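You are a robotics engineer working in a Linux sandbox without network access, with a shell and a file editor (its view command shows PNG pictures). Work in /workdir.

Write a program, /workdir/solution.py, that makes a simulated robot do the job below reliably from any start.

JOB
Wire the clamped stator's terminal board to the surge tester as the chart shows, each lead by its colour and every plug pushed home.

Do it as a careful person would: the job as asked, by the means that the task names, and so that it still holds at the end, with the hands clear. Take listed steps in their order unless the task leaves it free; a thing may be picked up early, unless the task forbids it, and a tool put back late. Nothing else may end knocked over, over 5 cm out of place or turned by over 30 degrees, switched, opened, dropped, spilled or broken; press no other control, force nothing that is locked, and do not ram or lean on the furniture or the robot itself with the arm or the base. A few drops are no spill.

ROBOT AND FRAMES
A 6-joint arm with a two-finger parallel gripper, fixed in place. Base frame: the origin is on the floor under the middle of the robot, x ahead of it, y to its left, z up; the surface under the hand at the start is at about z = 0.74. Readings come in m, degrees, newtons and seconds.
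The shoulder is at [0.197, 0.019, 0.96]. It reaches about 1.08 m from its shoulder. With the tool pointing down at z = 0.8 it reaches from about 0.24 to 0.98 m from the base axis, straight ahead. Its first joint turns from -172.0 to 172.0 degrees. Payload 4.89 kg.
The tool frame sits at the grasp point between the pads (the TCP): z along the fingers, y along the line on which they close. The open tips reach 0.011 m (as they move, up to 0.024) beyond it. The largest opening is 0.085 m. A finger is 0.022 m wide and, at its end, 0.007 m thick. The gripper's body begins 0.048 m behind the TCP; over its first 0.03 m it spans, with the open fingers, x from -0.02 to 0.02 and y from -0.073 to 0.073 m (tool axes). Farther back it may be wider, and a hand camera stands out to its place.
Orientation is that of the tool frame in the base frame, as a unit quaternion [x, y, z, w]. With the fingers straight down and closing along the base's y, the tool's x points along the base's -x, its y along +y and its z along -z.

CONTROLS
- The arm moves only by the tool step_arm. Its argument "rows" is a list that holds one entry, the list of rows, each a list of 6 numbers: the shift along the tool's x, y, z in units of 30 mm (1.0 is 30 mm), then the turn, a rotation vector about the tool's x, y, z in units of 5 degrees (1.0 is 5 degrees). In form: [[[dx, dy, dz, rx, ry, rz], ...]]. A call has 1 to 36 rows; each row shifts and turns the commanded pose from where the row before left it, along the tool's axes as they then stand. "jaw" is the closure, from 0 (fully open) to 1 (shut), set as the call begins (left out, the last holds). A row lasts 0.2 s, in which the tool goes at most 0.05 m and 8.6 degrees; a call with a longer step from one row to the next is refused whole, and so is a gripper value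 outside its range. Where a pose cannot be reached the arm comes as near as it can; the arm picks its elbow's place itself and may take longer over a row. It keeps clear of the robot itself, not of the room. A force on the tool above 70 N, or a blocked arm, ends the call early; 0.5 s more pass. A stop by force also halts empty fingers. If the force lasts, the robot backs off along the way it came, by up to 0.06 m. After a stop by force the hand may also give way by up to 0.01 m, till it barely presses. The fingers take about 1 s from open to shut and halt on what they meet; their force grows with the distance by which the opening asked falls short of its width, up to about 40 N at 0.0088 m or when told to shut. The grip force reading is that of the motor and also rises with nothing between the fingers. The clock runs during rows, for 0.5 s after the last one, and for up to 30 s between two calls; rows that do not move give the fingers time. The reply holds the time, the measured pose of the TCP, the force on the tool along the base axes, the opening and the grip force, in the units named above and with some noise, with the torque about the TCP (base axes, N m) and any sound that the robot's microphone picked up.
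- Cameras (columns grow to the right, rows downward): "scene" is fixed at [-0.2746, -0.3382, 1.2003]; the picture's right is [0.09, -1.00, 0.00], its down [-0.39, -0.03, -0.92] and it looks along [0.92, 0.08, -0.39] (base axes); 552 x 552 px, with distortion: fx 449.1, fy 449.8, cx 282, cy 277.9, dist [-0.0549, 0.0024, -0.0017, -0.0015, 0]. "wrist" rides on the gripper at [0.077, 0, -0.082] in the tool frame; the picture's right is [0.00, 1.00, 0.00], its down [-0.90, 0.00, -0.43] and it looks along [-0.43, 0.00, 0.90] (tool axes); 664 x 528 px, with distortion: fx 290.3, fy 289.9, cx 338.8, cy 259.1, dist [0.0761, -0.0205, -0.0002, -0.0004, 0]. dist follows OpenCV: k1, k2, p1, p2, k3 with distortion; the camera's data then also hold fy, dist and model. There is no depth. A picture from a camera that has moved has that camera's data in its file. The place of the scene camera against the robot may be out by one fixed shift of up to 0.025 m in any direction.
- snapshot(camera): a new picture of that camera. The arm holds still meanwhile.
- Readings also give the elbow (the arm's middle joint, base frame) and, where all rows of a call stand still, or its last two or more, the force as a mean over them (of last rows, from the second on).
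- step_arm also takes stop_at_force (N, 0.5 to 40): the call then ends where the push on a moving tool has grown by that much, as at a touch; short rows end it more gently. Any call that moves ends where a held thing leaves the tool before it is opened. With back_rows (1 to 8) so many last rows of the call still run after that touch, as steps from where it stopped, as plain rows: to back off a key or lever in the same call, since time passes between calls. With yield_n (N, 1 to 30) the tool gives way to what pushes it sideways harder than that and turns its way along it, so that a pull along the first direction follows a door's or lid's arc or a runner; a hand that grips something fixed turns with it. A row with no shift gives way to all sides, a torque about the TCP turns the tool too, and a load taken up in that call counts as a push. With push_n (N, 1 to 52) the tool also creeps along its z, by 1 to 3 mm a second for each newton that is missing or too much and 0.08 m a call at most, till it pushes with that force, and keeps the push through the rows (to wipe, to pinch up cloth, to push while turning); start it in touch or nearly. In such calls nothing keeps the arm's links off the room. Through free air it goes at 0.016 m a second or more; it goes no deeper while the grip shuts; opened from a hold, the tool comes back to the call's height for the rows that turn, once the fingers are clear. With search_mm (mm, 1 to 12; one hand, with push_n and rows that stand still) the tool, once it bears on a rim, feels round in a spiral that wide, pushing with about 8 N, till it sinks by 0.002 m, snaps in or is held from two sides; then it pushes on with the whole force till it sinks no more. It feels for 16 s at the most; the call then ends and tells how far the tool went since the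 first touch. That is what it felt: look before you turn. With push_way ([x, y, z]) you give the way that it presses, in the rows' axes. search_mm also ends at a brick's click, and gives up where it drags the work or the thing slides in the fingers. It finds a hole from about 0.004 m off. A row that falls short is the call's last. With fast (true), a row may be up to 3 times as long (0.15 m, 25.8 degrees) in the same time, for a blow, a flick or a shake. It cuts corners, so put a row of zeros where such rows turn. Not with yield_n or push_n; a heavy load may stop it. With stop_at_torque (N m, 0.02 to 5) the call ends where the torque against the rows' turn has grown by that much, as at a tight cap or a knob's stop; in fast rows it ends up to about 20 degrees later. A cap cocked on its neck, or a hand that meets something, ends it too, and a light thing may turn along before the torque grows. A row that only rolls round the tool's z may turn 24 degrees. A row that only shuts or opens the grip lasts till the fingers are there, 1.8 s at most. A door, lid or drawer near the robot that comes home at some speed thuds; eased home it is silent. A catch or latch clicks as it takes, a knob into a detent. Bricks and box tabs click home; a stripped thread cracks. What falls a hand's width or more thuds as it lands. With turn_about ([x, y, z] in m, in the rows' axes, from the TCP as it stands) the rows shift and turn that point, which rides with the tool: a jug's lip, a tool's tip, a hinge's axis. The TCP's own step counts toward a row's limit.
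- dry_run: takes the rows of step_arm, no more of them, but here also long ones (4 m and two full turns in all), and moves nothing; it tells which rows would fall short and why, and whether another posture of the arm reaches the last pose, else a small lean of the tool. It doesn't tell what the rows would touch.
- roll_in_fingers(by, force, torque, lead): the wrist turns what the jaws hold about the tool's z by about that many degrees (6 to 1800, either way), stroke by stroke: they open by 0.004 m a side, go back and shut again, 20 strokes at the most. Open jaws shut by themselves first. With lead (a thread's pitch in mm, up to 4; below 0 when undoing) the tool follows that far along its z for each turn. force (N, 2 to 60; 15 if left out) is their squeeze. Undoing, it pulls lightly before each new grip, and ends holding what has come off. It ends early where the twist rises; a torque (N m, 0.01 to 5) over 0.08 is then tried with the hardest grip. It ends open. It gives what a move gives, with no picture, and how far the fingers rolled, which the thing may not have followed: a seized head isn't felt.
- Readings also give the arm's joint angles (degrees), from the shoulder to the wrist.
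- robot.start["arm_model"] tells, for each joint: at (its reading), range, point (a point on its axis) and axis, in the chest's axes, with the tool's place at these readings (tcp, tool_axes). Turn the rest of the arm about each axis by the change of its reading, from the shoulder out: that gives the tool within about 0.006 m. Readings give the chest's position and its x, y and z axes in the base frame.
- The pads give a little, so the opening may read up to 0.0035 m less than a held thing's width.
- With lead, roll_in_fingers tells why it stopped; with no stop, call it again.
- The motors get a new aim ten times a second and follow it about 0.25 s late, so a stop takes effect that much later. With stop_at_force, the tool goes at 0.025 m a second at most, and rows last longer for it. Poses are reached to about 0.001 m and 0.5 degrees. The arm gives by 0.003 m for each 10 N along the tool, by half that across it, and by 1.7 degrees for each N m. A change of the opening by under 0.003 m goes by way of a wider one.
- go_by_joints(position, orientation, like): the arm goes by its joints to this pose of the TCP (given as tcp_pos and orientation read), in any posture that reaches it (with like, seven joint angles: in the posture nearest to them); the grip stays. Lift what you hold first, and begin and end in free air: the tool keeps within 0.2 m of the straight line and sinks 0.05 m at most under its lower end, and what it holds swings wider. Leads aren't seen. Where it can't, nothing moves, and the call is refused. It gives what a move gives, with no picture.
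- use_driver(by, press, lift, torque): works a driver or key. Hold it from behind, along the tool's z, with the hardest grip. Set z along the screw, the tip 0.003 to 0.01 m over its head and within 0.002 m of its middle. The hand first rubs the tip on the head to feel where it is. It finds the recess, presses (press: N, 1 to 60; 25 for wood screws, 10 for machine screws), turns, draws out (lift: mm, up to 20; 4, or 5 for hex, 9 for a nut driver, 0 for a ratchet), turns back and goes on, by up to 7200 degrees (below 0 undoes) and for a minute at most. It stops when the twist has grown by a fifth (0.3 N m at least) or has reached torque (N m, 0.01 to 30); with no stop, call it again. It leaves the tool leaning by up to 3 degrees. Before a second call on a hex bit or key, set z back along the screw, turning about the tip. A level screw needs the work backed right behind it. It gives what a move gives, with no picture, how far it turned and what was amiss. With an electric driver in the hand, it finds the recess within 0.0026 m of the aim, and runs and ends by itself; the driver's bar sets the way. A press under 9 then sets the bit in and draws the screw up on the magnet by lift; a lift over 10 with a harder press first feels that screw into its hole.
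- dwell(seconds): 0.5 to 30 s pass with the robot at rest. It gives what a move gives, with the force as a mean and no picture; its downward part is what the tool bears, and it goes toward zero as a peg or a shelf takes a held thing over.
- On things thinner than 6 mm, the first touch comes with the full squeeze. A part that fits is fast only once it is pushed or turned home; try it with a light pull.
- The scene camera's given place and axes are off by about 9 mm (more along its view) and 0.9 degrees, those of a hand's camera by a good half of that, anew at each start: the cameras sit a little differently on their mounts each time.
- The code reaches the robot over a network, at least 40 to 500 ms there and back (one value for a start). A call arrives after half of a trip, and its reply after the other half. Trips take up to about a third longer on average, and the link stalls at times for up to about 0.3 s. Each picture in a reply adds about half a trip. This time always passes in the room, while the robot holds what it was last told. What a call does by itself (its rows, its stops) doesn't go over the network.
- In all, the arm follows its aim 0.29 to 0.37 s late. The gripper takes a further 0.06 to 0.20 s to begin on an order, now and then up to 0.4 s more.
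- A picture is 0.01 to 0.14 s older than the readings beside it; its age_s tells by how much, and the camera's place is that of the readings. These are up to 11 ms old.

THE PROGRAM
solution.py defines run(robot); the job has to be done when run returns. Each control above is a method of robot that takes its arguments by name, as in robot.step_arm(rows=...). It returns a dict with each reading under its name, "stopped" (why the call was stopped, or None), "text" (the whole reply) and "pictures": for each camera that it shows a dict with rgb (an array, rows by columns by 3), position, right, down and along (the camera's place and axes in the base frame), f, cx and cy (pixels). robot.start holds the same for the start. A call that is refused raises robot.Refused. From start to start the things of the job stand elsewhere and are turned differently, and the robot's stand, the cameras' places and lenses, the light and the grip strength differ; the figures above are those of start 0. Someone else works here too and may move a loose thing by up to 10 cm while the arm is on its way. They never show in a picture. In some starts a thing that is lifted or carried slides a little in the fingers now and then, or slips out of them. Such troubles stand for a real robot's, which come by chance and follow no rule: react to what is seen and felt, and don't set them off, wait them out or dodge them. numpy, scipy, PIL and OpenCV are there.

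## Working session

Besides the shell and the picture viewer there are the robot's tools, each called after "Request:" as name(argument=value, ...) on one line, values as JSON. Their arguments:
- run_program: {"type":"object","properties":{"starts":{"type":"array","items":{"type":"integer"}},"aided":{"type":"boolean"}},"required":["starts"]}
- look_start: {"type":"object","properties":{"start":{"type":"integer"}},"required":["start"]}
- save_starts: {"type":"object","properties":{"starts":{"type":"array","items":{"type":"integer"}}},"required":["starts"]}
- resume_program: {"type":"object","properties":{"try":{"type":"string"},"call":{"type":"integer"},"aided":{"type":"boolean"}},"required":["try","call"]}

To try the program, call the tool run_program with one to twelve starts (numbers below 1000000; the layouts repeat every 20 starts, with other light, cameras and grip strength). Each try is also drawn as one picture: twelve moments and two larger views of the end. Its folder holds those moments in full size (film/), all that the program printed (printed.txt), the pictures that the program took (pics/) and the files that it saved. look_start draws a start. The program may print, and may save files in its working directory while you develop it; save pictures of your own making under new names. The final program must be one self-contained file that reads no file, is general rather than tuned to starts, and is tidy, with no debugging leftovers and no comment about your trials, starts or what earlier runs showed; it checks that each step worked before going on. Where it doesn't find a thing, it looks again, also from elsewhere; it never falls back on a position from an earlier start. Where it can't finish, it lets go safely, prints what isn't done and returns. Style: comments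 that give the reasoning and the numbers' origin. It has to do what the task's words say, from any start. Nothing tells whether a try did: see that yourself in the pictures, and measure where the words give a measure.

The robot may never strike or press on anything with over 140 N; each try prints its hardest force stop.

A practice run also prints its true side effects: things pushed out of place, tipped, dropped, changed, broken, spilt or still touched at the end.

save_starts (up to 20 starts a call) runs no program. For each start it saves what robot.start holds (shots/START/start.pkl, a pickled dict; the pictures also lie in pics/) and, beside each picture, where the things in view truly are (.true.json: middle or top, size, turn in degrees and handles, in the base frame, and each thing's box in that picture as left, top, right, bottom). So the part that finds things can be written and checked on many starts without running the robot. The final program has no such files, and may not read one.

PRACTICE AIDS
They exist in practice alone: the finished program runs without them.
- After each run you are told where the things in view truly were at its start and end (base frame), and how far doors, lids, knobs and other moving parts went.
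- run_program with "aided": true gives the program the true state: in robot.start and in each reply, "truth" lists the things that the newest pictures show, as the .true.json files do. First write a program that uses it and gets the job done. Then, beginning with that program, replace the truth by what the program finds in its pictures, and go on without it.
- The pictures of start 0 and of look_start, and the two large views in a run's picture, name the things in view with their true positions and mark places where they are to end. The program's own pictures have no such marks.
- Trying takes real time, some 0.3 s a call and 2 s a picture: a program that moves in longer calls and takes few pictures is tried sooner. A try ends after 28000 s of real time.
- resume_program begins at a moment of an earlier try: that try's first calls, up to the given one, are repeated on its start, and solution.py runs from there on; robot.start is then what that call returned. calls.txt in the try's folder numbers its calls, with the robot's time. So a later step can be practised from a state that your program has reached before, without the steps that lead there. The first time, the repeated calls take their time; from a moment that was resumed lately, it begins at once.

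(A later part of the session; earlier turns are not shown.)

```bash
cd /workdir && cat src/c_sockets.py src/d_bench.py src/e_chart.py
```

```text
# ---------------------------------------------------------------- sockets

ROW_PITCH, COLUMN_PITCH, RING_RADIUS = 0.052, 0.044, 0.013
# Socket places on a panel as (away from the reader, to the reader's left), in reading order.
GRID = np.array([[r * ROW_PITCH, c * COLUMN_PITCH] for r in (0.5, -0.5) for c in (1, 0, -1)])


def grid_points(panel):
    """The six sockets of a panel given as (x, y, z, yaw)."""
    away, left = heading(panel[3]), heading(panel[3] + np.pi / 2)
    return panel[:3] + GRID[:, :1] * away + GRID[:, 1:] * left


def ring_centre(view, point, reach=0.003):
    """Pixel of the middle of the socket ring near `point`, from the ring's rim, or None."""
    image = view.rgb.astype(np.float32)
    angles = np.linspace(0, 2 * np.pi, 48, endpoint=False)
    spokes = np.c_[np.cos(angles), np.sin(angles), np.zeros(48)]
    centre = np.array(point, float)
    for span in (reach + 0.001, 0.002):
        radii = RING_RADIUS + np.arange(-span, span + 1e-9, 0.0002)
        uv = view.project(centre + spokes[:, None] * radii[None, :, None])
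        if not view.inside(uv).all():
            return None
        slope = np.linalg.norm(np.gradient(cv2.GaussianBlur(sample(image, uv), (0, 0), sigmaX=1.5, sigmaY=0.01), axis=1), axis=2)
        weight = np.maximum(slope - 0.5 * slope.max(1, keepdims=True), 0) + 1e-9
        weight *= np.abs(radii[None] - radii[slope.argmax(1)][:, None]) < 0.0012
        found = (weight * radii).sum(1) / weight.sum(1)
        A = np.c_[spokes[:, :2], np.ones(48)]
        w = np.ones(48)
        for _ in range(8):
            fit = np.linalg.lstsq(A * w[:, None], found * w, rcond=None)[0]
            miss = A @ fit - found
            w = 1 / np.sqrt(1 + (miss / 0.0003) ** 2)
        centre[:2] += fit[:2]
    if np.mean(np.abs(miss) < 0.0005) < 0.75 or abs(fit[2] - RING_RADIUS) > 0.0012:
        return None
    return view.project(centre)


def best_window(views, panel):
    """The panel moved by whole rows and columns to where most of its six rings are seen."""
    away, left = heading(panel[3]) * ROW_PITCH, heading(panel[3] + np.pi / 2) * COLUMN_PITCH
    seen = np.array([[sum(ring_centre(view, panel[:3] + away * row + left * column, 0.006) is not None for view in views)
                      for column in range(-2, 3)] for row in (-1.5, -0.5, 0.5, 1.5)])
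    row, column = max(product(range(3), repeat=2), key=lambda corner: seen[corner[0]:, corner[1]:][:2, :3].sum())
    return np.r_[panel[:3] + away * (row - 1) + left * (column - 1), panel[3]]


def calibrate(sightings, panels):
    """Fit the hand camera's mount and both panels to ring pixels (view, panel number, socket, pixel)."""
    views = list({id(s[0]): s[0] for s in sightings}.values())
    groups = [(v, np.array([s[1] * 6 + s[2] for s in sightings if s[0] is v]),
               np.array([s[3] for s in sightings if s[0] is v])) for v in views]

    def misses(x):
        points = np.vstack([grid_points(x[6:10]), grid_points(x[10:14])])
        out = []
        for view, index, pixels in groups:
            view.set_mount(x[:6])
            out.append((view.project(points[index]) - pixels).ravel())
        # The mount is out by some 5 mm and half a degree; this only steadies what the views leave open.
        return np.concatenate(out + [x[:3] / 0.02, x[3:6] / 0.035])

    fit = least_squares(misses, np.r_[np.zeros(6), panels[0], panels[1]], loss="soft_l1", f_scale=0.5, x_scale=0.01)
    rest = misses(fit.x)[:-6]
    return fit.x[:6], [fit.x[6:10], fit.x[10:14]], float(np.sqrt(np.mean(rest ** 2)))


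def disc_kernel(inner, outer, cell):
    n = int(outer / cell) + 1
    r = np.hypot(*np.mgrid[-n:n + 1, -n:n + 1]) * cell
    kernel = ((r >= inner) & (r <= outer)).astype(np.float32)
    return kernel / kernel.sum()


def find_panels(view, z, base):
    """Likely places (x, y, z, yaw) of the stator board and of the tester, best first: grids of six discs at height z."""
    cell = 0.002
    xs, ys = np.arange(-0.7, 1.0, cell), np.arange(-1.0, 1.0, cell)
    plane = np.dstack([*np.meshgrid(xs, ys, indexing="ij"), np.full((len(xs), len(ys)), z)])
    uv = view.project(plane)
    top = np.log(sample(view.rgb.astype(np.float32), uv) + 12)
    # Colour counts double against brightness, since glare and shade change the brightness most.
    top += top - top.mean(2, keepdims=True)
    disc, around = disc_kernel(0.004, 0.010, cell), disc_kernel(0.015, 0.018, cell)
    mean = cv2.filter2D(top, -1, disc)
    spread = np.sqrt(np.maximum(cv2.filter2D(top * top, -1, disc) - mean * mean, 0).sum(2))
    response = (np.linalg.norm(mean - cv2.filter2D(top, -1, around), axis=2) - 1.5 * spread) * view.inside(uv, 8)
    peaks = (response > 0.08) & (response == cv2.dilate(response, np.ones((11, 11))))
    spots, tints = plane[peaks][:, :2], mean[peaks]
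    tints -= tints.mean(1, keepdims=True)
    found = {"board": [], "tester": []}
    gaps = np.linalg.norm(spots[:, None] - spots[None], axis=2)
    for i, j in zip(*np.nonzero(np.abs(gaps / (2 * COLUMN_PITCH) - 1) < 0.07)):
        yaw = bearing(spots[i] - spots[j]) - np.pi / 2
        # The labels are printed for a reader on the robot's side of the bench.
        if heading(yaw)[:2] @ (spots[i] - base[:2]) < 0:
            continue
        for row in (-0.5, 0.5):
            panel = np.r_[(spots[i] + spots[j]) / 2 + heading(yaw)[:2] * row * ROW_PITCH, z, yaw]
            offsets = np.linalg.norm(grid_points(panel)[:, None, :2] - spots[None], axis=2)
            hit = offsets.min(1) < 0.005
            if hit.sum() < 5:
                continue
            colours = tints[offsets.argmin(1)[hit]]
            if colours.std(0).max() > 0.45:
                found["tester"].append((hit.sum() - 100 * offsets.min(1)[hit].mean(), panel))
            elif np.median(colours[:, 0] - colours[:, 2]) > 0.4:   # six brass rings
                found["board"].append((hit.sum() - 100 * offsets.min(1)[hit].mean(), panel))
    return [[panel for _, panel in sorted(found[k], key=lambda f: -f[0])] for k in ("board", "tester")]


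def side_by_side(boards, testers):
    """The first board and tester that face the same way within a lead's span of each other, or None."""
    for board in boards:
        for tester in testers:
            apart = board[:3] - tester[:3]
            if abs(wrap(board[3] - tester[3])) < 0.2 and abs(apart @ heading(board[3])) < 0.04 and 0.14 < np.linalg.norm(apart) < 0.3:
                return [board, tester]
    return None

# ---------------------------------------------------------------- the bench

PANEL_HEIGHT = 0.0405   # of both socket panels over the table, by triangulation and by touch


class Bench:
    """The fixed things, in a frame between the two panels: u away from the reader, v to the left, h over the table."""

    def __init__(self, panels):
        self.sockets = np.vstack([grid_points(p) for p in panels])
        self.yaw = bearing(heading(panels[0][3]) + heading(panels[1][3]))
        self.away, self.left = heading(self.yaw), heading(self.yaw + np.pi / 2)
        self.table = self.sockets[:, 2].mean() - PANEL_HEIGHT
        self.origin = np.r_[self.sockets[:, :2].mean(0), self.table]
        self.frame = np.array([self.away, self.left, UP])
        (bu, bv, _), (tu, tv, _) = (self.local(p[:3]) for p in panels)
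        # Outlines (u from, u to, v from, v to, top) as triangulated from the hand camera, in metres from each panel.
        self.boxes = np.array([
            (bu - 0.062, bu + 0.062, bv - 0.079, bv + 0.079, PANEL_HEIGHT),   # terminal board
            (bu - 0.070, bu + 0.200, bv - 0.086, bv + 0.086, 0.007),          # its base plate
            (bu + 0.060, bu + 0.180, bv - 0.048, bv + 0.048, 0.098),          # stator and its tails
            (bu + 0.115, bu + 0.150, bv - 0.075, bv + 0.075, 0.090),          # clamps
            (tu - 0.062, tu + 0.062, tv - 0.079, tv + 0.079, PANEL_HEIGHT),   # tester's panel
            (tu + 0.060, tu + 0.182, tv - 0.079, tv + 0.079, 0.093),          # tester's housing
            (tu + 0.200, tu + 0.260, tv - 0.192, tv - 0.050, 0.008),          # its mains cord
            (tu + 0.250, tu + 0.292, tv - 0.237, tv - 0.192, 0.022),          # and the box that this runs to
            *[(0.245 + 0.5 * h, 0.5, -0.25, 0.23, h + 0.06) for h in np.arange(0, 0.3, 0.06)]])   # leaning chart

    def local(self, points):
        return (np.asarray(points) - self.origin) @ self.frame.T

    def at(self, u, v, h=0.0):
        return self.origin + np.array([u, v, h]) @ self.frame

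    def room(self, points, boxes=None):
        """Distance from points to the nearest fixed thing on the table."""
        boxes = self.boxes if boxes is None else boxes
        p = self.local(points)[..., None, :]
        du = np.maximum(boxes[:, 0] - p[..., 0], p[..., 0] - boxes[:, 1])
        dv = np.maximum(boxes[:, 2] - p[..., 1], p[..., 1] - boxes[:, 3])
        gaps = np.stack([du, dv, p[..., 2] - boxes[:, 4]], -1)
        return (np.linalg.norm(np.maximum(gaps, 0), axis=-1) + np.minimum(gaps.max(-1), 0)).min(-1)

    def hides(self, eye, points):
        """Whether a fixed thing stands between the eye and each point."""
        eye, way = self.local(eye), self.local(points) - self.local(eye)
        way[np.abs(way) < 1e-9] = 1e-9
        hidden = np.zeros(way.shape[:-1], bool)
        for u0, u1, v0, v1, top in self.boxes:
            a, b = ((np.array(corner) - eye) / way for corner in ((u0, v0, -1), (u1, v1, top)))
            hidden |= np.minimum(a, b).max(-1) < np.minimum(np.maximum(a, b).min(-1), 1)
        return hidden

# ---------------------------------------------------------------- colours and the chart

COLOURS = ("red", "yellow", "blue", "green", "white", "black")


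def ramp(x, low, high):
    return np.clip((x - low) / (high - low), 0, 1)


def likeness(rgb, ground):
    """How much each pixel looks like each lead's colour (0 to 1, last axis in the order of COLOURS).

    The four hues go by their excess over the other channels, which shade hardly changes; each ramp begins
    above what the bench's greys, the blue housing and the cream board give.  White and black go by
    brightness against `ground`."""
    r, g, b = np.moveaxis(np.asarray(rgb, np.float32), -1, 0)
    top = np.maximum(np.maximum(r, g), b) + 8
    plain = ramp((top - 8 - np.minimum(np.minimum(r, g), b)) / (top + 25), 0.26, 0.16)
    light = (r + g + b) / 3 / ground
    return np.stack([ramp((r - np.maximum(g, b)) / top, 0.15, 0.5),
                     ramp((np.minimum(r, g) - b) / top, 0.17, 0.48),
                     ramp((b - np.maximum(r, g)) / top, 0.2, 0.4),
                     ramp((g - np.maximum(r, b)) / top, 0.08, 0.3),
                     ramp(light, 1.08, 1.3) * plain,
                     ramp(light, 0.72, 0.52) * plain], -1)


def name_colours(six):
    """One colour name for each of six patches that show the six colours, and the worst patch's likeness."""
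    six = np.asarray(six, float)
    like = likeness(six, 0.62 * six.mean(1).max())
    index = linear_sum_assignment(-like)[1]
    return [COLOURS[i] for i in index], like[np.arange(6), index].min()


def read_chart(view, bench):
    """The colours of the chart's left and right group of six discs, each in reading order, or None."""
    smooth = cv2.GaussianBlur(view.rgb.astype(np.float32), (0, 0), 1.0)
    slope = np.linalg.norm(np.concatenate(np.gradient(smooth, axis=(0, 1)), -1), axis=-1)
    # The card stands behind the units and leans back; a rough plane is enough to tell rows, columns and roundness.
    foot, rise = bench.at(0.26, 0), unit(UP + 0.5 * bench.away)
    normal = np.cross(bench.left, rise)
    discs = []
    for limit in (6, 9, 4, 13):
        count, labels, stats, _ = cv2.connectedComponentsWithStats((slope < limit).astype(np.uint8), connectivity=4)
        for k in np.flatnonzero((stats[:, 4] > 120) & (stats[:, 4] < 4000)):
            pixels = np.argwhere(labels == k)[:, ::-1]
            rays = view.rays(pixels)
            on_card = view.pos + rays * ((foot - view.pos) @ normal / (rays @ normal))[:, None] - foot
            flat = np.c_[on_card @ -bench.left, on_card @ rise]
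            across = 4 * np.sqrt(np.linalg.eigvalsh(np.cov(flat.T)))
            filled = len(pixels) / (4 * np.pi * np.sqrt(np.linalg.det(np.cov(pixels.T))) + 1e-9)
            middle = flat.mean(0)
            if (filled > 0.975 and across[0] > max(0.025, 0.7 * across[1]) and across[1] < 0.07 and middle[1] > 0.03
                    and all(np.linalg.norm(middle - d[0]) > 0.02 for d in discs)):
                discs.append((middle, np.median(view.rgb[labels == k], axis=0)))
        if len(discs) >= 12:
            break
    if len(discs) != 12:
        return None
    discs.sort(key=lambda d: d[0][0])
    groups = []
    for group in (discs[:6], discs[6:]):
        group.sort(key=lambda d: -d[0][1])
        names, worst = name_colours([d[1] for row in (group[:3], group[3:]) for d in sorted(row, key=lambda d: d[0][0])])
        if worst < 0.4:
            return None
        groups.append(names)
    return groups
```

```bash
cd /workdir && cat src/f_plugs.py
```

```text
# ---------------------------------------------------------------- plugs

# A plug as measured in close pictures, along its axis from the body's front face.
PIN, BODY, BOOT, RADIUS, PIN_RADIUS = 0.016, 0.032, 0.010, 0.0075, 0.002
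LEAD = 0.45    # length of a cable
HOLD = 0.023   # how far behind the face the pads hold a plug, so that the finger tips stay 8 mm off the panel


class Plug:
    """Middle of the body's front face and the way the pin points."""

    def __init__(self, colour, face, way, quality=0.0):
        self.colour, self.face, self.way, self.quality = colour, np.array(face, float), unit(way), quality
        self.middle = self.at(-BODY / 2)

    def at(self, along):
        return self.face + self.way * along

    def gap(self, points):
        """Distance of points from the pin, the body and the boot."""
        along = (points - self.face) @ self.way
        off = np.linalg.norm(points - self.face - along[..., None] * self.way, axis=-1)
        return np.min([np.hypot(np.maximum(off - radius, 0), along - np.clip(along, low, high))
                       for low, high, radius in ((0, PIN, PIN_RADIUS), (-BODY, 0, RADIUS), (-BODY - BOOT, 0, 0.004))], axis=0)


class TopView:
    """A picture laid out on a level plane in the bench's frame, with each cell's likeness to the leads' colours."""

    CELL = 0.0015

    def __init__(self, view, bench, height, middle, reach):
        self.view, self.bench, self.height = view, bench, height
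        steps = np.arange(-reach, reach, self.CELL)
        self.corner = bench.local(middle)[:2] - reach
        u, v = np.meshgrid(self.corner[0] + reach + steps, self.corner[1] + reach + steps, indexing="ij")
        self.points = bench.origin + np.dstack([u, v, np.full_like(u, height)]) @ bench.frame
        uv = view.project(self.points)
        self.rgb = sample(view.rgb, uv)
        self.seen = view.inside(uv) & (sample(view.hand, uv) == 0) & ~bench.hides(view.pos, self.points)
        # The ground's brightness: a median over 6 cm, in which the thin leads do not count.
        grey = self.rgb.mean(2).astype(np.uint8)
        grey[~self.seen] = np.median(grey[self.seen]) if self.seen.any() else 0
        self.ground = cv2.medianBlur(grey, 41).astype(np.float32) + 1
        self.like = (likeness(self.rgb, self.ground) * self.seen[..., None]).astype(np.float32)

    def read(self, layer, points):
        cells = (self.bench.local(points)[..., :2] - self.corner) / self.CELL
        return sample(np.ascontiguousarray(layer, np.float32), cells[..., ::-1])

    def rough_plugs(self, colour):
        """Poses in which a plug of this colour may lie in the plane, best first."""
        like = np.ascontiguousarray(self.like[..., COLOURS.index(colour)])
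        thick = cv2.filter2D(like, -1, disc_kernel(0, 0.0055, self.CELL))
        around = cv2.filter2D(like, -1, disc_kernel(0.020, 0.025, self.CELL))
        middles = self.points[(thick > 0.55) & (around < 0.5) & (thick > cv2.dilate(thick, np.ones((5, 5))) - 0.12)]
        if len(middles) == 0:
            return []
        middles = middles[::len(middles) // 1500 + 1]
        tint = np.log(self.rgb.astype(np.float32) + 10)
        brass = tint[..., :2].min(2) - tint[..., 2]
        angles = np.radians(np.arange(0, 360, 10))
        ways = np.c_[np.cos(angles), np.sin(angles), 0 * angles]

        def mean(layer, along, across):
            """Mean over spots given in mm from the body's middle, for every middle and every way."""
            a, b = (m.reshape(-1, 1, 1) / 1000 for m in np.meshgrid(along, across))
            return self.read(layer, middles[:, None, None] + a * ways + b * np.cross(UP, ways)).mean(1)

        body = mean(like, (-13, -8, -3, 3, 8, 13), (-4.5, 0, 4.5))
        # The twin may lie right beside it, so one free side is nearly enough.
        sides = [0.6 * mean(like, (-12, 0, 12), (12.5 * s,)) + 0.6 * mean(like, (-23, 23), (7 * s,)) for s in (-1, 1)]
        beside = 0.7 * np.minimum(*sides) + 0.3 * np.maximum(*sides)
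        tail = mean(like, (-23, -27), (0,)) - mean(like, (37, 40), (0,))
        pin = np.clip(mean(brass, (24, 27, 30), (0,)) - mean(brass, (24, 27, 30), (-6, 6)), -0.1, 0.4)
        score = body - beside + 0.25 * tail + pin
        best = [(i, score[i].argmax()) for i in np.argsort(-score.max(1)) if score[i].max() > 0.9]
        return [Plug(colour, middles[i] + ways[k] * BODY / 2, ways[k], score[i, k]) for i, k in best]

    def plugs(self, colour):
        """The plugs of this colour that lie in the plane, and things that may be plugs but did not fit well."""
        tried, fits = [], []
        for rough in self.rough_plugs(colour):
            if len(tried) < 10 and not (any(p.quality > 0.9 and p.gap(rough.middle) < 0.005 for _, p in fits) or any(
                    np.linalg.norm(t.middle - rough.middle) < 0.005 and t.way @ rough.way > 0.99 for t in tried)):
                tried.append(rough)
                fits.append((rough, fit_lying(self.view, rough)))
        sure, doubtful = [], []
        for rough, plug in sorted(fits, key=lambda f: -f[1].quality - 0.3 * f[0].quality):
            if any(p.gap(plug.middle) < 0.005 for p in sure + doubtful):
                continue
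            if plug.quality > 0.75 and plug.quality + rough.quality > 1.85:
                sure.append(plug)
            elif rough.quality > 1.1 and plug.quality + rough.quality > 1.7:
                doubtful.append(rough)
        return sure, doubtful

    def trace(self, plug):
        """Points 6 mm apart along the cable from a plug's boot on, as far as its colour can be followed."""
        like = np.ascontiguousarray(self.like[..., COLOURS.index(plug.colour)])
        points, angle = [np.r_[plug.at(-BODY - BOOT)[:2], self.bench.table + self.height]], bearing(-plug.way)
        turns, blind, known = np.linspace(-0.6, 0.6, 13), 0, 1
        while len(points) < 55 and blind < 4:
            ways = np.array([heading(angle + t) for t in turns])
            ahead = self.read(like, points[-1] + ways[:, None] * np.array([0.003, 0.006, 0.009, 0.012])[:, None]).mean(1)
            k = (ahead - 0.2 * np.abs(turns)).argmax()
            angle += turns[k]
            points.append(points[-1] + 0.006 * heading(angle))
            # Under another lead the cable may be out of sight for longer.
            if ahead[k] > 0.15:
                blind, known = 0, len(points)
            else:
                blind += 0.3 if self.read(self.like, points[-1]).max() > 0.6 else 1
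        return np.array(points[:known])

    def covers(self, plug, colours, length):
        """How often leads of these other colours pass over the cable, from this plug on for that length."""
        line = self.trace(plug)[:int(length / 0.006)]
        if len(line) < 3 or not colours:
            return 0
        fine = np.array([np.interp(np.arange(0, len(line) - 1, 0.2), np.arange(len(line)), c) for c in line.T]).T
        across = np.cross(UP, unit(np.gradient(fine, axis=0)))[:, None] * np.linspace(-0.002, 0.002, 5)[:, None]
        like = self.read(self.like, fine[:, None] + across)
        own = like[..., COLOURS.index(plug.colour)].max(1)
        other = like[:, 2, [COLOURS.index(c) for c in colours]].max(1)
        hidden = (own < 0.5 * np.median(own)) & (other > 0.4)
        return int(np.sum(np.diff(np.flatnonzero(hidden), prepend=-9) > 4))

    def flanks(self, plug):
        """How much it looks as if another lead's cable ran so close along the plug that the pads would pinch it too.

        There it hides under the plug's curve, so it is looked for on straight lines both ahead of and behind the body."""
        offset, slope, along = np.meshgrid(np.linspace(-0.012, 0.012, 17), np.linspace(-0.6, 0.6, 17),
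                                           np.r_[0.025:0.042:0.004, -0.033:-0.012:0.005], indexing="ij")
        points = plug.at(-HOLD) + along[..., None] * plug.way + (offset + slope * along)[..., None] * np.cross(UP, plug.way)
        like = self.read(self.like, points)
        return np.delete(np.minimum(like[:, :, :5].mean(2), like[:, :, 5:].mean(2)), COLOURS.index(plug.colour), -1).max()

    def clutter(self, points, radius, but=None):
        """How surely some lead, other than of the colour `but`, lies within the radius of each place."""
        like = self.like[..., [colour != but for colour in COLOURS]].max(2)
        return ramp(self.read(cv2.dilate(like, (disc_kernel(0, radius, self.CELL) > 0).astype(np.uint8)), points), 0.35, 0.75)


# The outline as rows of (place along the axis, radius, rounding, way the end faces or 0 for a side, angle from the middle).
OUTLINE = np.array([(-s, RADIUS, 0, 0, a) for s in np.linspace(0.003, BODY - 0.004, 6) for a in (-90, 90)]
                   + [(s, PIN_RADIUS, 0, 0, a) for s in (0.008, 0.011) for a in (-90, 90)]
                   + [(-BODY - s, 0.0041 - 0.12 * s, 0, 0, a) for s in (0.004, 0.0075) for a in (-90, 90)]
                   + [(-0.0016, RADIUS - 0.0016, 0.0016, 1, a) for a in (-55, -42, -30, 30, 42, 55)]
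                   + [(0.003 - BODY, RADIUS - 0.003, 0.003, -1, a) for a in (-80, -65, 65, 80)]
                   + [(PIN - 0.001, 0.0002, 0.001, 1, a) for a in (-20, 0, 20)])


def outline(face, way, eye, table=OUTLINE):
    """Points on the outline of a plug, or of many, as seen from `eye`, and the outward normals there."""
    def dot(a, b):
        return (a * b).sum(-1, keepdims=True)

    along, radius, rounding, sense, angle = table.T[:, :, None]
    face, way = face[..., None, :], way[..., None, :]
    middle = face + way * along
    near = eye - face - way * dot(eye - face, way)
    distance = np.sqrt(dot(near, near))
    near = near / distance
    # A side's edge is where the sight line grazes it; of a rim, the half shows that reaches farther out.
    angle = np.where(sense == 0, np.sign(angle) * np.arccos(np.minimum(radius / distance, 0.9)), np.radians(angle))
    half = np.where(sense * dot(middle - eye, way) < 0, -1, 1)
    radial = half * near * np.cos(angle) + np.cross(way, near) * np.sin(angle)
    spot = middle + radius * radial
    normal = unit(np.cross(np.cross(way, radial), spot - eye) + 1e-12)
    normal = np.where(sense == 0, radial, normal * np.sign(dot(normal, radial + sense * way)))
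    return spot + rounding * normal, normal


def fit_plug(views, guess, doubt, spans=(0.004, 0.0025, 0.0015)):
    """Fit a plug's pose to its edges in the pictures.  `doubt(face, way)` gives further misses that should be zero.

    The quality is the share of outline points that found an edge within 0.5 mm or 0.7 pixels."""
    across = unit(np.cross(guess.way, UP if abs(guess.way[2]) < 0.9 else heading(0)))
    turns = np.array([across, np.cross(guess.way, across)])

    def pose(x):
        return guess.face + x[:3], unit(guess.way + x[3:5] @ turns)

    x = np.zeros(6)   # shift, turn, and the pixels by which blur and shading move every edge outward
    for span in spans:
        seen = []
        for view in views:
            points, normals = outline(*pose(x), view.pos)
            uv = view.project(points)
            out = view.project(points + 0.001 * normals) - uv
            per_mm = np.linalg.norm(out, axis=1)
            out /= per_mm[:, None] + 1e-9
            steps = np.arange(-1, 1.001, 0.04) * max(span * 1000 * np.median(per_mm), 2.5)
            line = uv[:, None] + out[:, None] * steps[None, :, None]
            change = sample(view.tones, line + 0.5 * out[:, None]) - sample(view.tones, line - 0.5 * out[:, None])
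            slope = np.linalg.norm(change, axis=2)
            peak = (slope * np.exp(-0.7 * (steps / steps[-1]) ** 2)).argmax(1)
            weight = np.maximum(slope - 0.6 * slope[np.arange(len(peak)), peak][:, None], 0)
            weight *= np.abs(steps[None] - steps[peak][:, None]) < 1.5
            edge = uv + out * ((weight * steps).sum(1) / (weight.sum(1) + 1e-9))[:, None]
            use = view.inside(uv, 4) & (slope[np.arange(len(peak)), peak] > 3)
            seen.append((view, edge, out, use, np.maximum(0.7, 0.5 * per_mm)))

        def edge_misses(x):
            return np.concatenate([(((view.project(outline(*pose(x), view.pos)[0]) - edge) * out).sum(1) + x[5]) * use
                                   for view, edge, out, use, _ in seen])

        def misses(x):
            m = edge_misses(x) / 0.35
            return np.r_[np.sign(m) * np.sqrt(4 * np.log1p(m * m / 4)), doubt(*pose(x)), x[5] / 0.2]

        x = least_squares(misses, x, x_scale=[0.001] * 3 + [0.03] * 2 + [0.3], max_nfev=12).x
    good = (np.abs(edge_misses(x)) < np.concatenate([s[4] for s in seen])) & np.concatenate([s[3] for s in seen])
    return Plug(guess.colour, *pose(x), good.mean())


def fit_lying(view, rough):
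    """A lying plug's pose from one picture.  Its height is taken as known, since shadows spoil a guess from its size."""
    return fit_plug([view], rough, lambda face, way: [(face - way * BODY / 2 - rough.middle)[2] / 0.0004, (way - rough.way)[2] / 0.02])


# Spots on one side of a held plug, as in OUTLINE, and their weights; a weight below 0 wants no edge there.
FLANK = np.array([(s / 1000, PIN_RADIUS, 0, 0, 90, 0.7) for s in range(6, 14)]
                 + [(s / 1000, PIN_RADIUS, 0, 0, 90, -0.7) for s in range(18, 22)]
                 + [(-s / 1000, 0.0072, 0, 0, 90, 0.5) for s in range(1, 5)]
                 + [(-BODY - s / 1000, 0.0041 - 0.00012 * s, 0, 0, 90, 0.7) for s in range(4, 10)]
                 + [(-BODY - BOOT - s / 1000, 0.0033, 0, 0, 90, -0.5) for s in range(2, 5)]
                 + [(PIN - 0.002, 0.0001, 0.002, 1, a, 1.5) for a in (0, 30)]
                 + [(-0.0016, RADIUS - 0.0018, 0.0016, 1, a, 1.2) for a in (28, 40, 52, 65)]
                 + [(0.003 - BODY, RADIUS - 0.003, 0.003, -1, a, 0.7) for a in (60, 75)]
                 + [(0.0003 - BODY - BOOT, 0.0025, 0.0003, -1, a, 0.8) for a in (50, 65)])


def plug_between_fingers(sights, held, most_turn=0.72):
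    """Face and way in tool axes of the plug in the hand, from pictures (view, tool pose) with different backgrounds.

    Between flat pads a plug can only turn about where they hold it and slide along, so that is searched.  An edge
    counts as far as it shows on both sides of the plug and in every picture, which one of the background does not."""
    pivot, slant = held[0] - held[1] * HOLD, np.arctan2(held[1][0], held[1][2])
    table = np.vstack([FLANK[:, :5], FLANK[:, :5] * [1, 1, 1, 1, -1]])
    camera, (place, axes) = sights[0]
    best = np.zeros(3)   # turn, slide, and shift sideways with the fingers
    for spans, counts in (((0, 0, 0.002), (1, 1, 41)), ((most_turn, 0.014, 0), (37, 41, 1)), ((0.06, 0.0015, 0.001), (13, 11, 21))):
        tries = np.array([m.ravel() for m in np.meshgrid(*(b + np.linspace(-s, s, c) for b, s, c in zip(best, spans, counts)))]).T
        ways = np.c_[np.sin(slant + tries[:, 0]), 0 * tries[:, 0], np.cos(slant + tries[:, 0])]
        faces = pivot + ways * (HOLD + tries[:, 1:2]) + [0, 1, 0] * tries[:, 2:]
        points, normals = outline(place + faces @ axes.T, ways @ axes.T, camera.pos, table)
        pixels = [camera.project(points + side * normals) for side in (-0.0004, 0.0004)]
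        edges = []
        for view, _ in sights:
            inner, outer = (sample(view.tones, uv) for uv in pixels)
            edges.append(np.tanh(np.linalg.norm(outer - inner, axis=2) / (inner + outer + 60).sum(2) / 0.07) ** 0.7)
        edge = (np.min(edges, axis=0) + np.mean(edges, axis=0)) / 2
        score = np.minimum(*np.split(edge, 2, axis=1)) @ FLANK[:, 5] - np.abs(tries) @ (2, 50, 0)
        k = score.argmax()
        best = tries[k]
    return faces[k], ways[k]
```

```bash
cd /workdir && cat src/w_job.py src/z_run.py
```

```text
# ---------------------------------------------------------------- getting about and looking

CAMERA = np.array([0.077, 0.0, -0.082])
SIGHT = unit([-0.24, 0.0, 0.97])   # in tool axes: the middle of that part of the picture which the fingers leave free
LOOPS = np.array([(-0.22, 0.10, -0.18, 0.18, 0.15)])   # the box round the panels in which wired leads hang


class Sight:
    """What one look down at the table shows: plugs, things that may be plugs, and the cables."""

    def __init__(self, view, bench, middle, loose):
        """`loose` tells how many plugs of each colour there are to find."""
        top = TopView(view, bench, RADIUS, middle, 0.33)
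        self.plugs, self.doubtful = [], []
        for colour, count in loose.items():
            sure, doubtful = top.plugs(colour)
            self.plugs += sure[:count]
            self.doubtful += doubtful if len(sure) < count else []
        self.bench, self.loose, self.eye, self.cables = bench, loose, view.pos, TopView(view, bench, 0.002, middle, 0.33)

    def others(self, plug):
        return [p for p in self.plugs + self.doubtful if p is not plug]

    def twins(self, plug):
        return [p for p in self.plugs if p.colour == plug.colour and p is not plug]

    def covers(self, plug):
        """How often other loose leads pass over this plug's share of its cable."""
        share = 0.52 if self.loose[plug.colour] == 2 else 0.7
        return self.cables.covers(plug, [colour for colour in self.loose if colour != plug.colour], share * LEAD)

    def sweeps(self, plug):
        """Whether this plug's twin lies between it and a unit, against which its cable would sweep the twin."""
        return any(self.bench.room(twin.middle) < min(0.09, self.bench.room(plug.middle)) for twin in self.twins(plug))


class Scout:
    """Moves the empty hand round the bench and looks."""

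    def __init__(self, robot):
        self.robot, self.arm = robot, Arm(robot)
        self.base = self.arm.kin.base
        self.bench = None
        self.standing = {}    # socket: colour of the plug that is home in it
        self.last_seen = {}   # colour: where a loose plug of it was seen last
        self.side = 1         # of the panels, left or right, on which the hand worked last
        self.phantoms = []    # places at which a closer look showed no plug

    def sockets_with(self, colour):
        return [socket for socket, c in self.standing.items() if c == colour]

    def open_colours(self):
        return [colour for colour in COLOURS if len(self.sockets_with(colour)) < 2]

    def obstacles(self, half=0.008, top=BODY + BOOT + 0.003, but=None):
        """The fixed things and a box round every standing plug."""
        feet = self.bench.local(self.bench.sockets[[socket for socket in self.standing if socket != but]])
        return np.vstack([self.bench.boxes] + [(u - half, u + half, v - half, v + half, h + top) for u, v, h in feet])

    def with_arches(self):
        """The fixed things and the space in which the springy cables of standing plugs arch, up to 0.16 m high."""
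        if not self.bench:
            return None
        v = self.bench.local(self.bench.sockets[list(self.standing)])[:, 1]
        return np.vstack([self.bench.boxes] + [(-0.12, 0.06, x - 0.06, x + 0.06, 0.16) for x in v])

    def clearance(self, path, opening, kin=None, boxes=None):
        """For each pose the gap between hand or arm and the things on the bench.

        Near a joint's limit a degree counts as a millimetre, so that one margin serves for both."""
        kin = kin or self.arm.kin
        places, axes = np.array([p for p, _ in path]), np.array([R for _, R in path])
        q = kin.joints(places, axes)
        margin = np.degrees(kin.margin(q)) / 1000
        gaps = np.where(margin > 0.004, 1.0, np.where(margin > 0, margin, -1.0))
        good = gaps > -1
        if self.bench is not None and good.any():
            balls = hand_balls(opening)
            points = np.concatenate([places[good, None] + np.einsum("nij,kj->nki", axes[good], balls[:, :3]), kin.forward(q[good])[2]], 1)
            radii = np.r_[balls[:, 3], 0.065, 0.08, 0.075, 0.065]   # the hand, then the forearm and the wrist's housings
            # The finger tips may come right down to the table, so they are not held against it.
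            over_table = points[..., 2] - self.bench.table + np.where(radii < 0.005, 0.03, 0)
            room = np.minimum(self.bench.room(points, self.obstacles() if boxes is None else boxes), over_table)
            gaps[good] = np.minimum(gaps[good], (room - radii).min(1))
        return gaps

    def passable(self, path, opening, gap, kin=None):
        """Whether the arm can run through all the poses, keeping this gap and with no joint passing its end stop."""
        q = (kin or self.arm.kin).joints(np.array([p for p, _ in path]), np.array([R for _, R in path]))
        return np.abs(np.diff(q, axis=0)).max(initial=0) < 0.5 and self.clearance(path, opening, kin).min() > gap

    def among_loops(self, path):
        return (self.clearance(path, 0.06, boxes=LOOPS) < 0) & bool(self.standing)

    def move(self, path, wary=False, settle=1, **options):
        """Follow a path.  Among the wired leads, stop at a pull of 5 N, since 9 N on a cable would draw its plug."""
        inside = np.flatnonzero(self.among_loops(path) | wary)
        first, last = (inside[0], inside[-1] + 1) if len(inside) else (0, 0)
        parts = [(part, guard) for part, guard in ((path[:first], {}), (path[first:last], {"stop_at_force": 5}), (path[last:], {})) if part]
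        return all(self.arm.follow(part, settle=settle * (part is parts[-1][0]), **options, **guard) for part, guard in parts)

    def swing(self, a, b):
        """Poses from a to b with every joint turning evenly, which keeps them all within their ranges."""
        kin = self.arm.kin
        qa, qb = kin.joints(*a)[0], kin.joints(*b)[0]
        if np.isnan(qa + qb).any():
            return between(a, b)
        q = np.linspace(qa, qb, int(np.abs(qb - qa).max() / np.radians(2)) + 3)[1:-1]
        q[:, :2] = np.maximum(q[:, :2], kin.mast(q) + 0.075)
        return list(zip(*kin.forward(q)[:2])) + [b]

    def raised(self, pose, z):
        """The pose lifted towards height z, drawn in or out from the shoulder as far as the arm's reach asks."""
        inward = heading(bearing(self.base - pose[0]))
        for share in (1, 0.7, 0.4):
            for back in sorted(np.arange(-0.1, 0.2, 0.01), key=abs):
                lifted = (pose[0] + UP * share * max(z - pose[0][2], 0) + inward * back, pose[1])
                if self.clearance([lifted], 0.03)[0] > 0.004 and self.passable(between(pose, lifted), 0.03, -0.01):
                    return lifted
        return pose

    def rise(self):
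        """Lift the hand out from among the wired leads."""
        arm = self.arm
        for pull, turn in ((4, 180), (4, 90), (4, -90), (5, 0), (6, 180), (8, 90), (12, -90), (20, 0)):
            if not self.among_loops([arm.aim])[0] or arm.follow(between(arm.aim, self.raised(arm.aim, self.bench.table + 0.22)), stop_at_force=pull):
                return
            note("hooked", arm.force, self.bench.local(arm.pose[0]))
            # Give the cable slack and step out from under it, first away from the side on which the camera stands out.
            low = moved(arm.aim, -0.025 * UP)
            path = through(arm.aim, low, moved(low, 0.07 * heading(bearing(arm.aim[1][:, 0]) + np.radians(turn))))
            free = np.argmax(np.r_[self.clearance(path, arm.width) < 0.002, True])
            if free:
                arm.follow(path[:free], stop_at_force=3)
        raise Trouble("the hand is caught in a cable")

    def travel(self, goal, kin=None, opening=None, settle=2):
        """Take the empty hand to a pose, over the top of the leads that stand in the sockets."""
        arm = self.arm
        self.rise()
        if kin not in (None, arm.kin):
            self.change_posture(kin, bearing(goal[0] - self.base))
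        table = self.bench.table if self.bench else 0.74
        ways = []
        for height in (0.17, 0.23, 0.30, 0.37):
            a, b = self.raised(arm.aim, table + height), self.raised(goal, table + height)
            over = self.swing(a, b)
            gap = min(min(p[2] for p, _ in over) - table - 0.12, self.clearance(over, 0.085, boxes=self.with_arches()).min())
            ways.append((min(gap, 0.02) if self.among_loops(over).any() else gap, between(arm.aim, a) + over + between(b, goal)))
            if ways[-1][0] > 0.02:
                break
        arrived = self.move(max(ways, key=lambda way: way[0])[1], opening=opening, settle=settle)
        if not arrived and not arm.reading["stopped"]:
            # The arm would not take some pose on that way; high over the bench it can find a way of its own.
            arm.go(*self.raised(arm.aim, table + 0.4))
            arm.go_by_joints(*self.raised(goal, table + 0.4), arm.kin)
            arrived = self.move(between(arm.aim, goal), opening=opening, settle=settle)
        if not arrived:
            raise Trouble(f"the arm was stopped on its way: {arm.reading['stopped'] or 'out of reach'}")
        arm.trim()

    def change_posture(self, kin, towards):
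        """The wrist is turned over high above the table and near the base, where nothing stands."""
        towards = np.clip(towards, -1.2, 0.7)   # farther left the elbow would meet the mast
        place = np.r_[self.base[:2], 1.13] + 0.45 * heading(towards)
        if self.bench:
            self.travel((place, tool_axes(towards, 0.5, np.pi - self.arm.kin.sense * 0.9)), settle=0)
        self.arm.go_by_joints(place, tool_axes(towards, 0.5, np.pi - kin.sense * 0.9 if kin.sense > 0 else np.pi), kin)
        if self.arm.kin is not kin:
            raise Trouble("the wrist did not turn over")

    def viewpoint(self, target, distance, yaw=None, lean=0.25, roll=0.0):
        """The free pose nearest to one that looks at the target along `yaw`, `lean` from straight down."""
        yaw = bearing(target - self.base) if yaw is None else yaw
        poses, costs = [], []
        for farther in (0, 0.06, 0.12):
            for turn in np.radians([0, -15, 15, -30, 30, -50, 50, -75, 75, -110, 110]):
                for more in np.radians(np.arange(-24, 50, 6)):
                    sight = heading(yaw + turn) * np.sin(lean + more) - UP * np.cos(lean + more)
                    axes = Rot.from_rotvec(sight * roll).as_matrix() @ tool_axes(yaw + turn, lean + more + np.arcsin(-SIGHT[0]), np.pi)
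                    poses.append((target - sight * (distance + farther) - axes @ CAMERA, axes))
                    costs.append(abs(more) + 0.4 * abs(turn) + 6 * farther)
        costs = np.where((self.clearance(poses, 0.085) > 0.03) & ~self.among_loops(poses), costs, np.inf)
        if np.isinf(costs.min()):
            raise Trouble("no pose to look from")
        return poses[costs.argmin()]

    def look_at(self, target, distance, **how):
        self.travel(self.viewpoint(target, distance, **how), opening=0.085)
        return self.arm.look()

    def survey(self):
        """Find both panels, then fit them and the hand camera's mount to views from several sides."""
        start, base, z = self.robot.start, self.base, 0.74 + PANEL_HEIGHT
        guesses = []
        for name in ("scene", "wrist"):
            boards, testers = find_panels(View(start["pictures"][name]), z, base)
            pair = side_by_side(boards, testers)
            if pair:
                guesses.insert(0, (pair[0][:3] + pair[1][:3]) / 2)
            guesses += [b[:3] for b in boards[:1]]
        own = bearing(self.arm.pose[0] - base)
        sweep = [np.r_[base[:2], z] + 0.55 * heading(np.clip(own + a, -1.5, 1.5)) for a in (0, 0.6, -0.6, 1.2, -1.2, 1.8)]
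        self.change_posture(self.arm.postures[0], bearing((guesses + sweep)[0] - base))
        for guess in guesses[:1] + sweep:
            view = self.look_at(guess, 0.40)
            panels = side_by_side(*find_panels(view, z, base))
            if panels:
                break
        else:
            raise Trouble("the terminal board and the tester were not found")
        self.bench = bench = Bench(panels)
        views = [view]
        for v, distance, turn, lean, roll in ((0.03, 0.24, -0.5, 0.3, -0.9), (-0.03, 0.24, 0.5, 0.3, 0.9), (0, 0.22, 0, 0.75, 0)):
            views.append(self.look_at(bench.at(0, v, PANEL_HEIGHT), distance, yaw=bench.yaw + turn, lean=lean, roll=roll))
        # Glare can hide a ring and the white one may not show at all; five of a panel's six pin its grid down.
        for distance, turn, lean in ((0.28, 0, 0.1), (0.26, -0.3, 0.6), (0.26, 0.3, 0.6), (0.2, 0, 0.4)):
            panels = [best_window(views, panel) for panel in panels]
            for reach in (0.006, 0.003, 0.002):
                sightings = [(view, p, i, ring_centre(view, point, reach))
                             for view in views for p in (0, 1) for i, point in enumerate(grid_points(panels[p]))]
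                sightings = [s for s in sightings if s[3] is not None]
                self.arm.mount, panels, miss = calibrate(sightings, panels)
            self.bench = bench = Bench(panels)
            twice = np.bincount([6 * s[1] + s[2] for s in sightings], minlength=12) >= 2
            if min(twice[:6].sum(), twice[6:].sum()) >= 5 and miss < 0.5:
                note("survey", len(sightings), miss, self.arm.mount, panels)
                return views
            views.append(self.look_at(bench.at(0, 0, PANEL_HEIGHT), distance, yaw=bench.yaw + turn, lean=lean))
        raise Trouble("the sockets could not be made out")

    def colours_of_sockets(self, views):
        """The lead's colour for each of the twelve sockets, from the chart.  The tester's own rings tell which group is its."""
        bench = self.bench
        circle = 0.008 * np.array([heading(a) for a in np.linspace(0, 2 * np.pi, 24)])
        rings = np.array([np.median(sample(view.rgb, view.project(bench.sockets[6:, None] + circle)), axis=1) for view in views])
        # Glare only adds light, so each ring is taken from the view in which it is darkest but one.
        rings = name_colours(rings[np.argsort(rings.sum(2), axis=0)[1], np.arange(6)])[0]
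        for distance, turn, lean in ((0.38, 0, 0.9), (0.33, 0.3, 1.0), (0.43, -0.3, 0.8), (0.30, 0, 0.8)):
            groups = read_chart(self.look_at(bench.at(0.28, 0, 0.12), distance, yaw=bench.yaw + turn, lean=lean), bench)
            if groups:
                return groups[1] + groups[0] if groups[0] == rings != groups[1] else groups[0] + groups[1]
        raise Trouble("the chart could not be read")

    def overview(self, target, distance=0.37, turn=0.0):
        """Look down at the table."""
        loose = {colour: 2 - len(self.sockets_with(colour)) for colour in self.open_colours()}
        sight = Sight(self.look_at(target, distance, yaw=self.bench.yaw + turn), self.bench, target, loose)
        sight.plugs = [p for p in sight.plugs if p.quality > 0.9 or all(p.gap(place) > 0.01 for place in self.phantoms)]
        self.last_seen.update({plug.colour: plug.face for plug in sorted(sight.plugs, key=lambda p: p.quality)})
        return sight

    def find(self, colours):
        """A sight that shows a loose plug of one of these colours, or None."""
        bench = self.bench
        hints = bench.local([self.last_seen.get(colour, bench.origin) for colour in colours])[:, :2]
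        # The leads lie beside the panels, but may have been drawn to the front.  One side is finished before the other.
        places = [(u, v * side) for u, v in ((0.05, 0.33), (-0.1, 0.15), (-0.1, 0.45)) for side in (1, -1)]
        places.sort(key=lambda p: np.linalg.norm(hints - p, axis=1).min() + 0.1 * (p[0] < 0) + 0.15 * (p[1] * self.side < 0))
        looks = [(bench.at(*p), 0.37, 0.0) for p in places] + [(bench.at(*p), 0.3, -0.6 * np.sign(p[1])) for p in places[:3]]
        closer = 3
        while looks:
            sight = self.overview(*looks.pop(0))
            if any(p.colour in colours for p in sight.plugs):
                return sight
            for rough in [p for p in sight.doubtful if p.colour in colours][:min(closer, 1)]:
                closer -= 1
                looks.insert(0, (rough.middle, 0.25, 0.0))
        return None

# ---------------------------------------------------------------- the job

class Job(Shifter):
    """Decides afresh after every step, from what stands in the sockets and what is seen on the table."""

    PATIENCE, STEPS = 16, 100   # tries for one plug, and for all

    def __init__(self, robot):
        super().__init__(robot)
        self.wanted = [None] * 12                       # the chart's colour for each socket
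        self.tried = {colour: [] for colour in COLOURS}   # what has been tried since a plug of this colour last went home

    def burden(self, plug, sight):
        """How much it speaks against taking this plug next.

        A cable drags along what lies on it, and an outer plug's cable sweeps its twin against the units.  A lead
        that has been begun is finished before more cables come to lie on it."""
        covers = 6 * np.sqrt(sight.covers(plug)) + 3 * np.sqrt(sum(map(sight.covers, sight.twins(plug))))
        return (covers + 0.8 * sight.sweeps(plug) + 10 * abs(self.bench.local(plug.middle)[1]) + 5 * (1 - plug.quality)
                + 0.5 * self.worn(plug.middle, 0.01) - 2.5 * len(self.sockets_with(plug.colour)) + 0.4 * len(self.tried[plug.colour]))

    def socket_for(self, plug):
        """The nearer socket comes first, so that the twin is dragged least."""
        empty = [socket for socket in range(12) if self.wanted[socket] == plug.colour and socket not in self.standing]
        return min(empty, key=lambda socket: np.linalg.norm(self.bench.sockets[socket] - plug.face))

    def choose(self, colours):
        """The colour to work on next, and a sight that shows a loose plug of it, if one was found."""
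        begun = [colour for colour in colours if self.sockets_with(colour)]
        sight = self.find(begun or colours)
        if not sight:
            self.phantoms = []
            return min(begun or colours, key=lambda colour: len(self.tried[colour])), None
        plug = min((p for p in sight.plugs if p.colour in colours), key=lambda p: self.burden(p, sight))
        note("seen", *["%s %.2f %.1f," % (p.colour[:3], p.quality, self.burden(p, sight)) for p in sight.plugs], [p.colour[:3] for p in sight.doubtful])
        self.side = np.sign(self.bench.local(plug.face)[1])
        self.threaded = any(map(sight.covers, [plug] + sight.twins(plug)))
        if (self.tried[plug.colour] or plug.quality < 0.9 or unit(sight.eye - plug.face)[2] < 0.8
                or not self.plan(plug, sight.others(plug), self.socket_for(plug))):
            # While nothing can be done, the look moves along the cable, of which the fingers hide much.
            back = 0.06 * (self.tried[plug.colour].count(None) % 3)
            closer = self.overview(plug.middle - plug.way * back, 0.25 + back / 2)
            own = [p for p in closer.plugs if p.colour == plug.colour]
            if all(p.gap(plug.middle) > 0.01 for p in own):
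                self.phantoms.append(plug.middle)
            if own or plug.quality < 0.9:
                sight = closer
        return plug.colour, sight

    def work_on(self, colour, sight):
        """Do the simplest thing for this lead that is possible and has not failed too often."""
        tried = self.tried[colour]
        self.wary = bool(tried)
        plugs = [p for p in sight.plugs if p.colour == colour] if sight else []
        burdens = [self.burden(p, sight) for p in plugs]
        options = [(rank + burden - min(burdens), way, (plug, sight, self.socket_for(plug))) for plug, burden in zip(plugs, burdens)
                   for way, rank in ((self.connect, 3.6 * (sight.cables.flanks(plug) > 0.5)), (self.move_plug, 1.5), (self.draw_cable, 2.6))]
        if plugs or not sight or len(tried) > 2:
            options.append((5.2 - 0.25 * len(tried), self.haul, (colour,)))
        # After the plug has been shifted, taking it as it lies deserves a fresh try.
        counts = tried if not tried or tried[-1] == self.connect else [way for way in tried if way != self.connect]
        for _, way, arguments in sorted(options, key=lambda option: option[0] + counts.count(option[1])):
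            note("==", colour, arguments[-1], way.__name__, len(plugs), len(tried))
            tried.append(way)
            if way(*arguments):
                return
            tried.pop()
        tried += [None] * (1 if sight else 4)
        raise Trouble(f"the {colour} plug lies where the hand cannot get at it" if plugs else f"no loose {colour} plug was seen")

    def check_standing(self):
        """A plug was heard to pop out.  Feel the standing ones, the least visible first, and press them home."""
        arm, bench = self.arm, self.bench
        view = self.look_at(bench.at(-0.04, 0, PANEL_HEIGHT), 0.33, yaw=bench.yaw, lean=0.3)

        def visible(socket):
            plug = Plug("", bench.sockets[socket], -UP)
            return fit_plug([view], plug, lambda face, way: np.r_[(face - plug.face) / 0.001, way[:2] / 0.02], (0.0015,)).quality

        held = plug_in_hand(np.radians(35))
        for socket in sorted(self.standing, key=visible):
            ways = [(gap - (kin is not arm.kin), kin, yaw) for kin in arm.postures for yaw, gap in zip(*self.insertion_yaws(held, socket, kin))]
            if self.pops < arm.heard("pop") and ways:
                _, kin, yaw = max(ways, key=lambda way: way[0])
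                # Held 5 mm higher than usual, a plug that stands proud can be pushed all the way.
                home = upright_pose(bench.sockets[socket] + UP * 0.005, held, yaw)
                self.reach_standing(home, kin)
                arm.grip(0)
                note("check", socket, arm.width)
                if arm.width < THICK[0]:
                    del self.standing[socket]
                self.pops += socket not in self.standing or self.push_home(home, arm.heard("snap"))
                self.withdraw()
        self.pops = arm.heard("pop")

    def recover(self):
        """After trouble: put down what the hand holds and take the hand away."""
        try:
            if self.holding():
                self.set_down()
            self.let_go()
            self.rise()
        except Trouble as trouble:
            print(trouble)

    def do(self):
        self.wanted = self.colours_of_sockets(self.survey())
        # The side far from the shoulder is cleared first, since a lead from the cramped side may have to be laid out there.
        self.side = np.sign(self.bench.local(self.base)[1]) * -1
        for side in (-self.side, self.side):
            self.overview(self.bench.at(0.05, 0.33 * side))
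        for _ in range(self.STEPS):
            colours, before = [c for c in self.open_colours() if len(self.tried[c]) < self.PATIENCE], set(self.standing)
            try:
                if self.pops < self.arm.heard("pop"):
                    self.check_standing()
                elif colours:
                    self.work_on(*self.choose(colours))
                else:
                    break
            except Trouble as trouble:
                print(f"Trying again: {trouble}")
                note("trouble", trouble)
                self.recover()
            for socket in set(self.standing) - before:
                self.tried[self.wanted[socket]], self.spots = [], []
        # The hand ends open and well above the leads.
        self.travel(self.viewpoint(self.bench.at(-0.04, 0, PANEL_HEIGHT), 0.35, self.bench.yaw), opening=0.085)


def run(robot):
    job = Job(robot)
    try:
        job.do()
    except Trouble as trouble:
        print(trouble)
    for socket in range(12):
        if socket not in job.standing:
            print(f"Not done: socket {socket % 6 + 1} of the {'tester' if socket >= 6 else 'terminal board'} lacks its {job.wanted[socket] or ''} plug")
```

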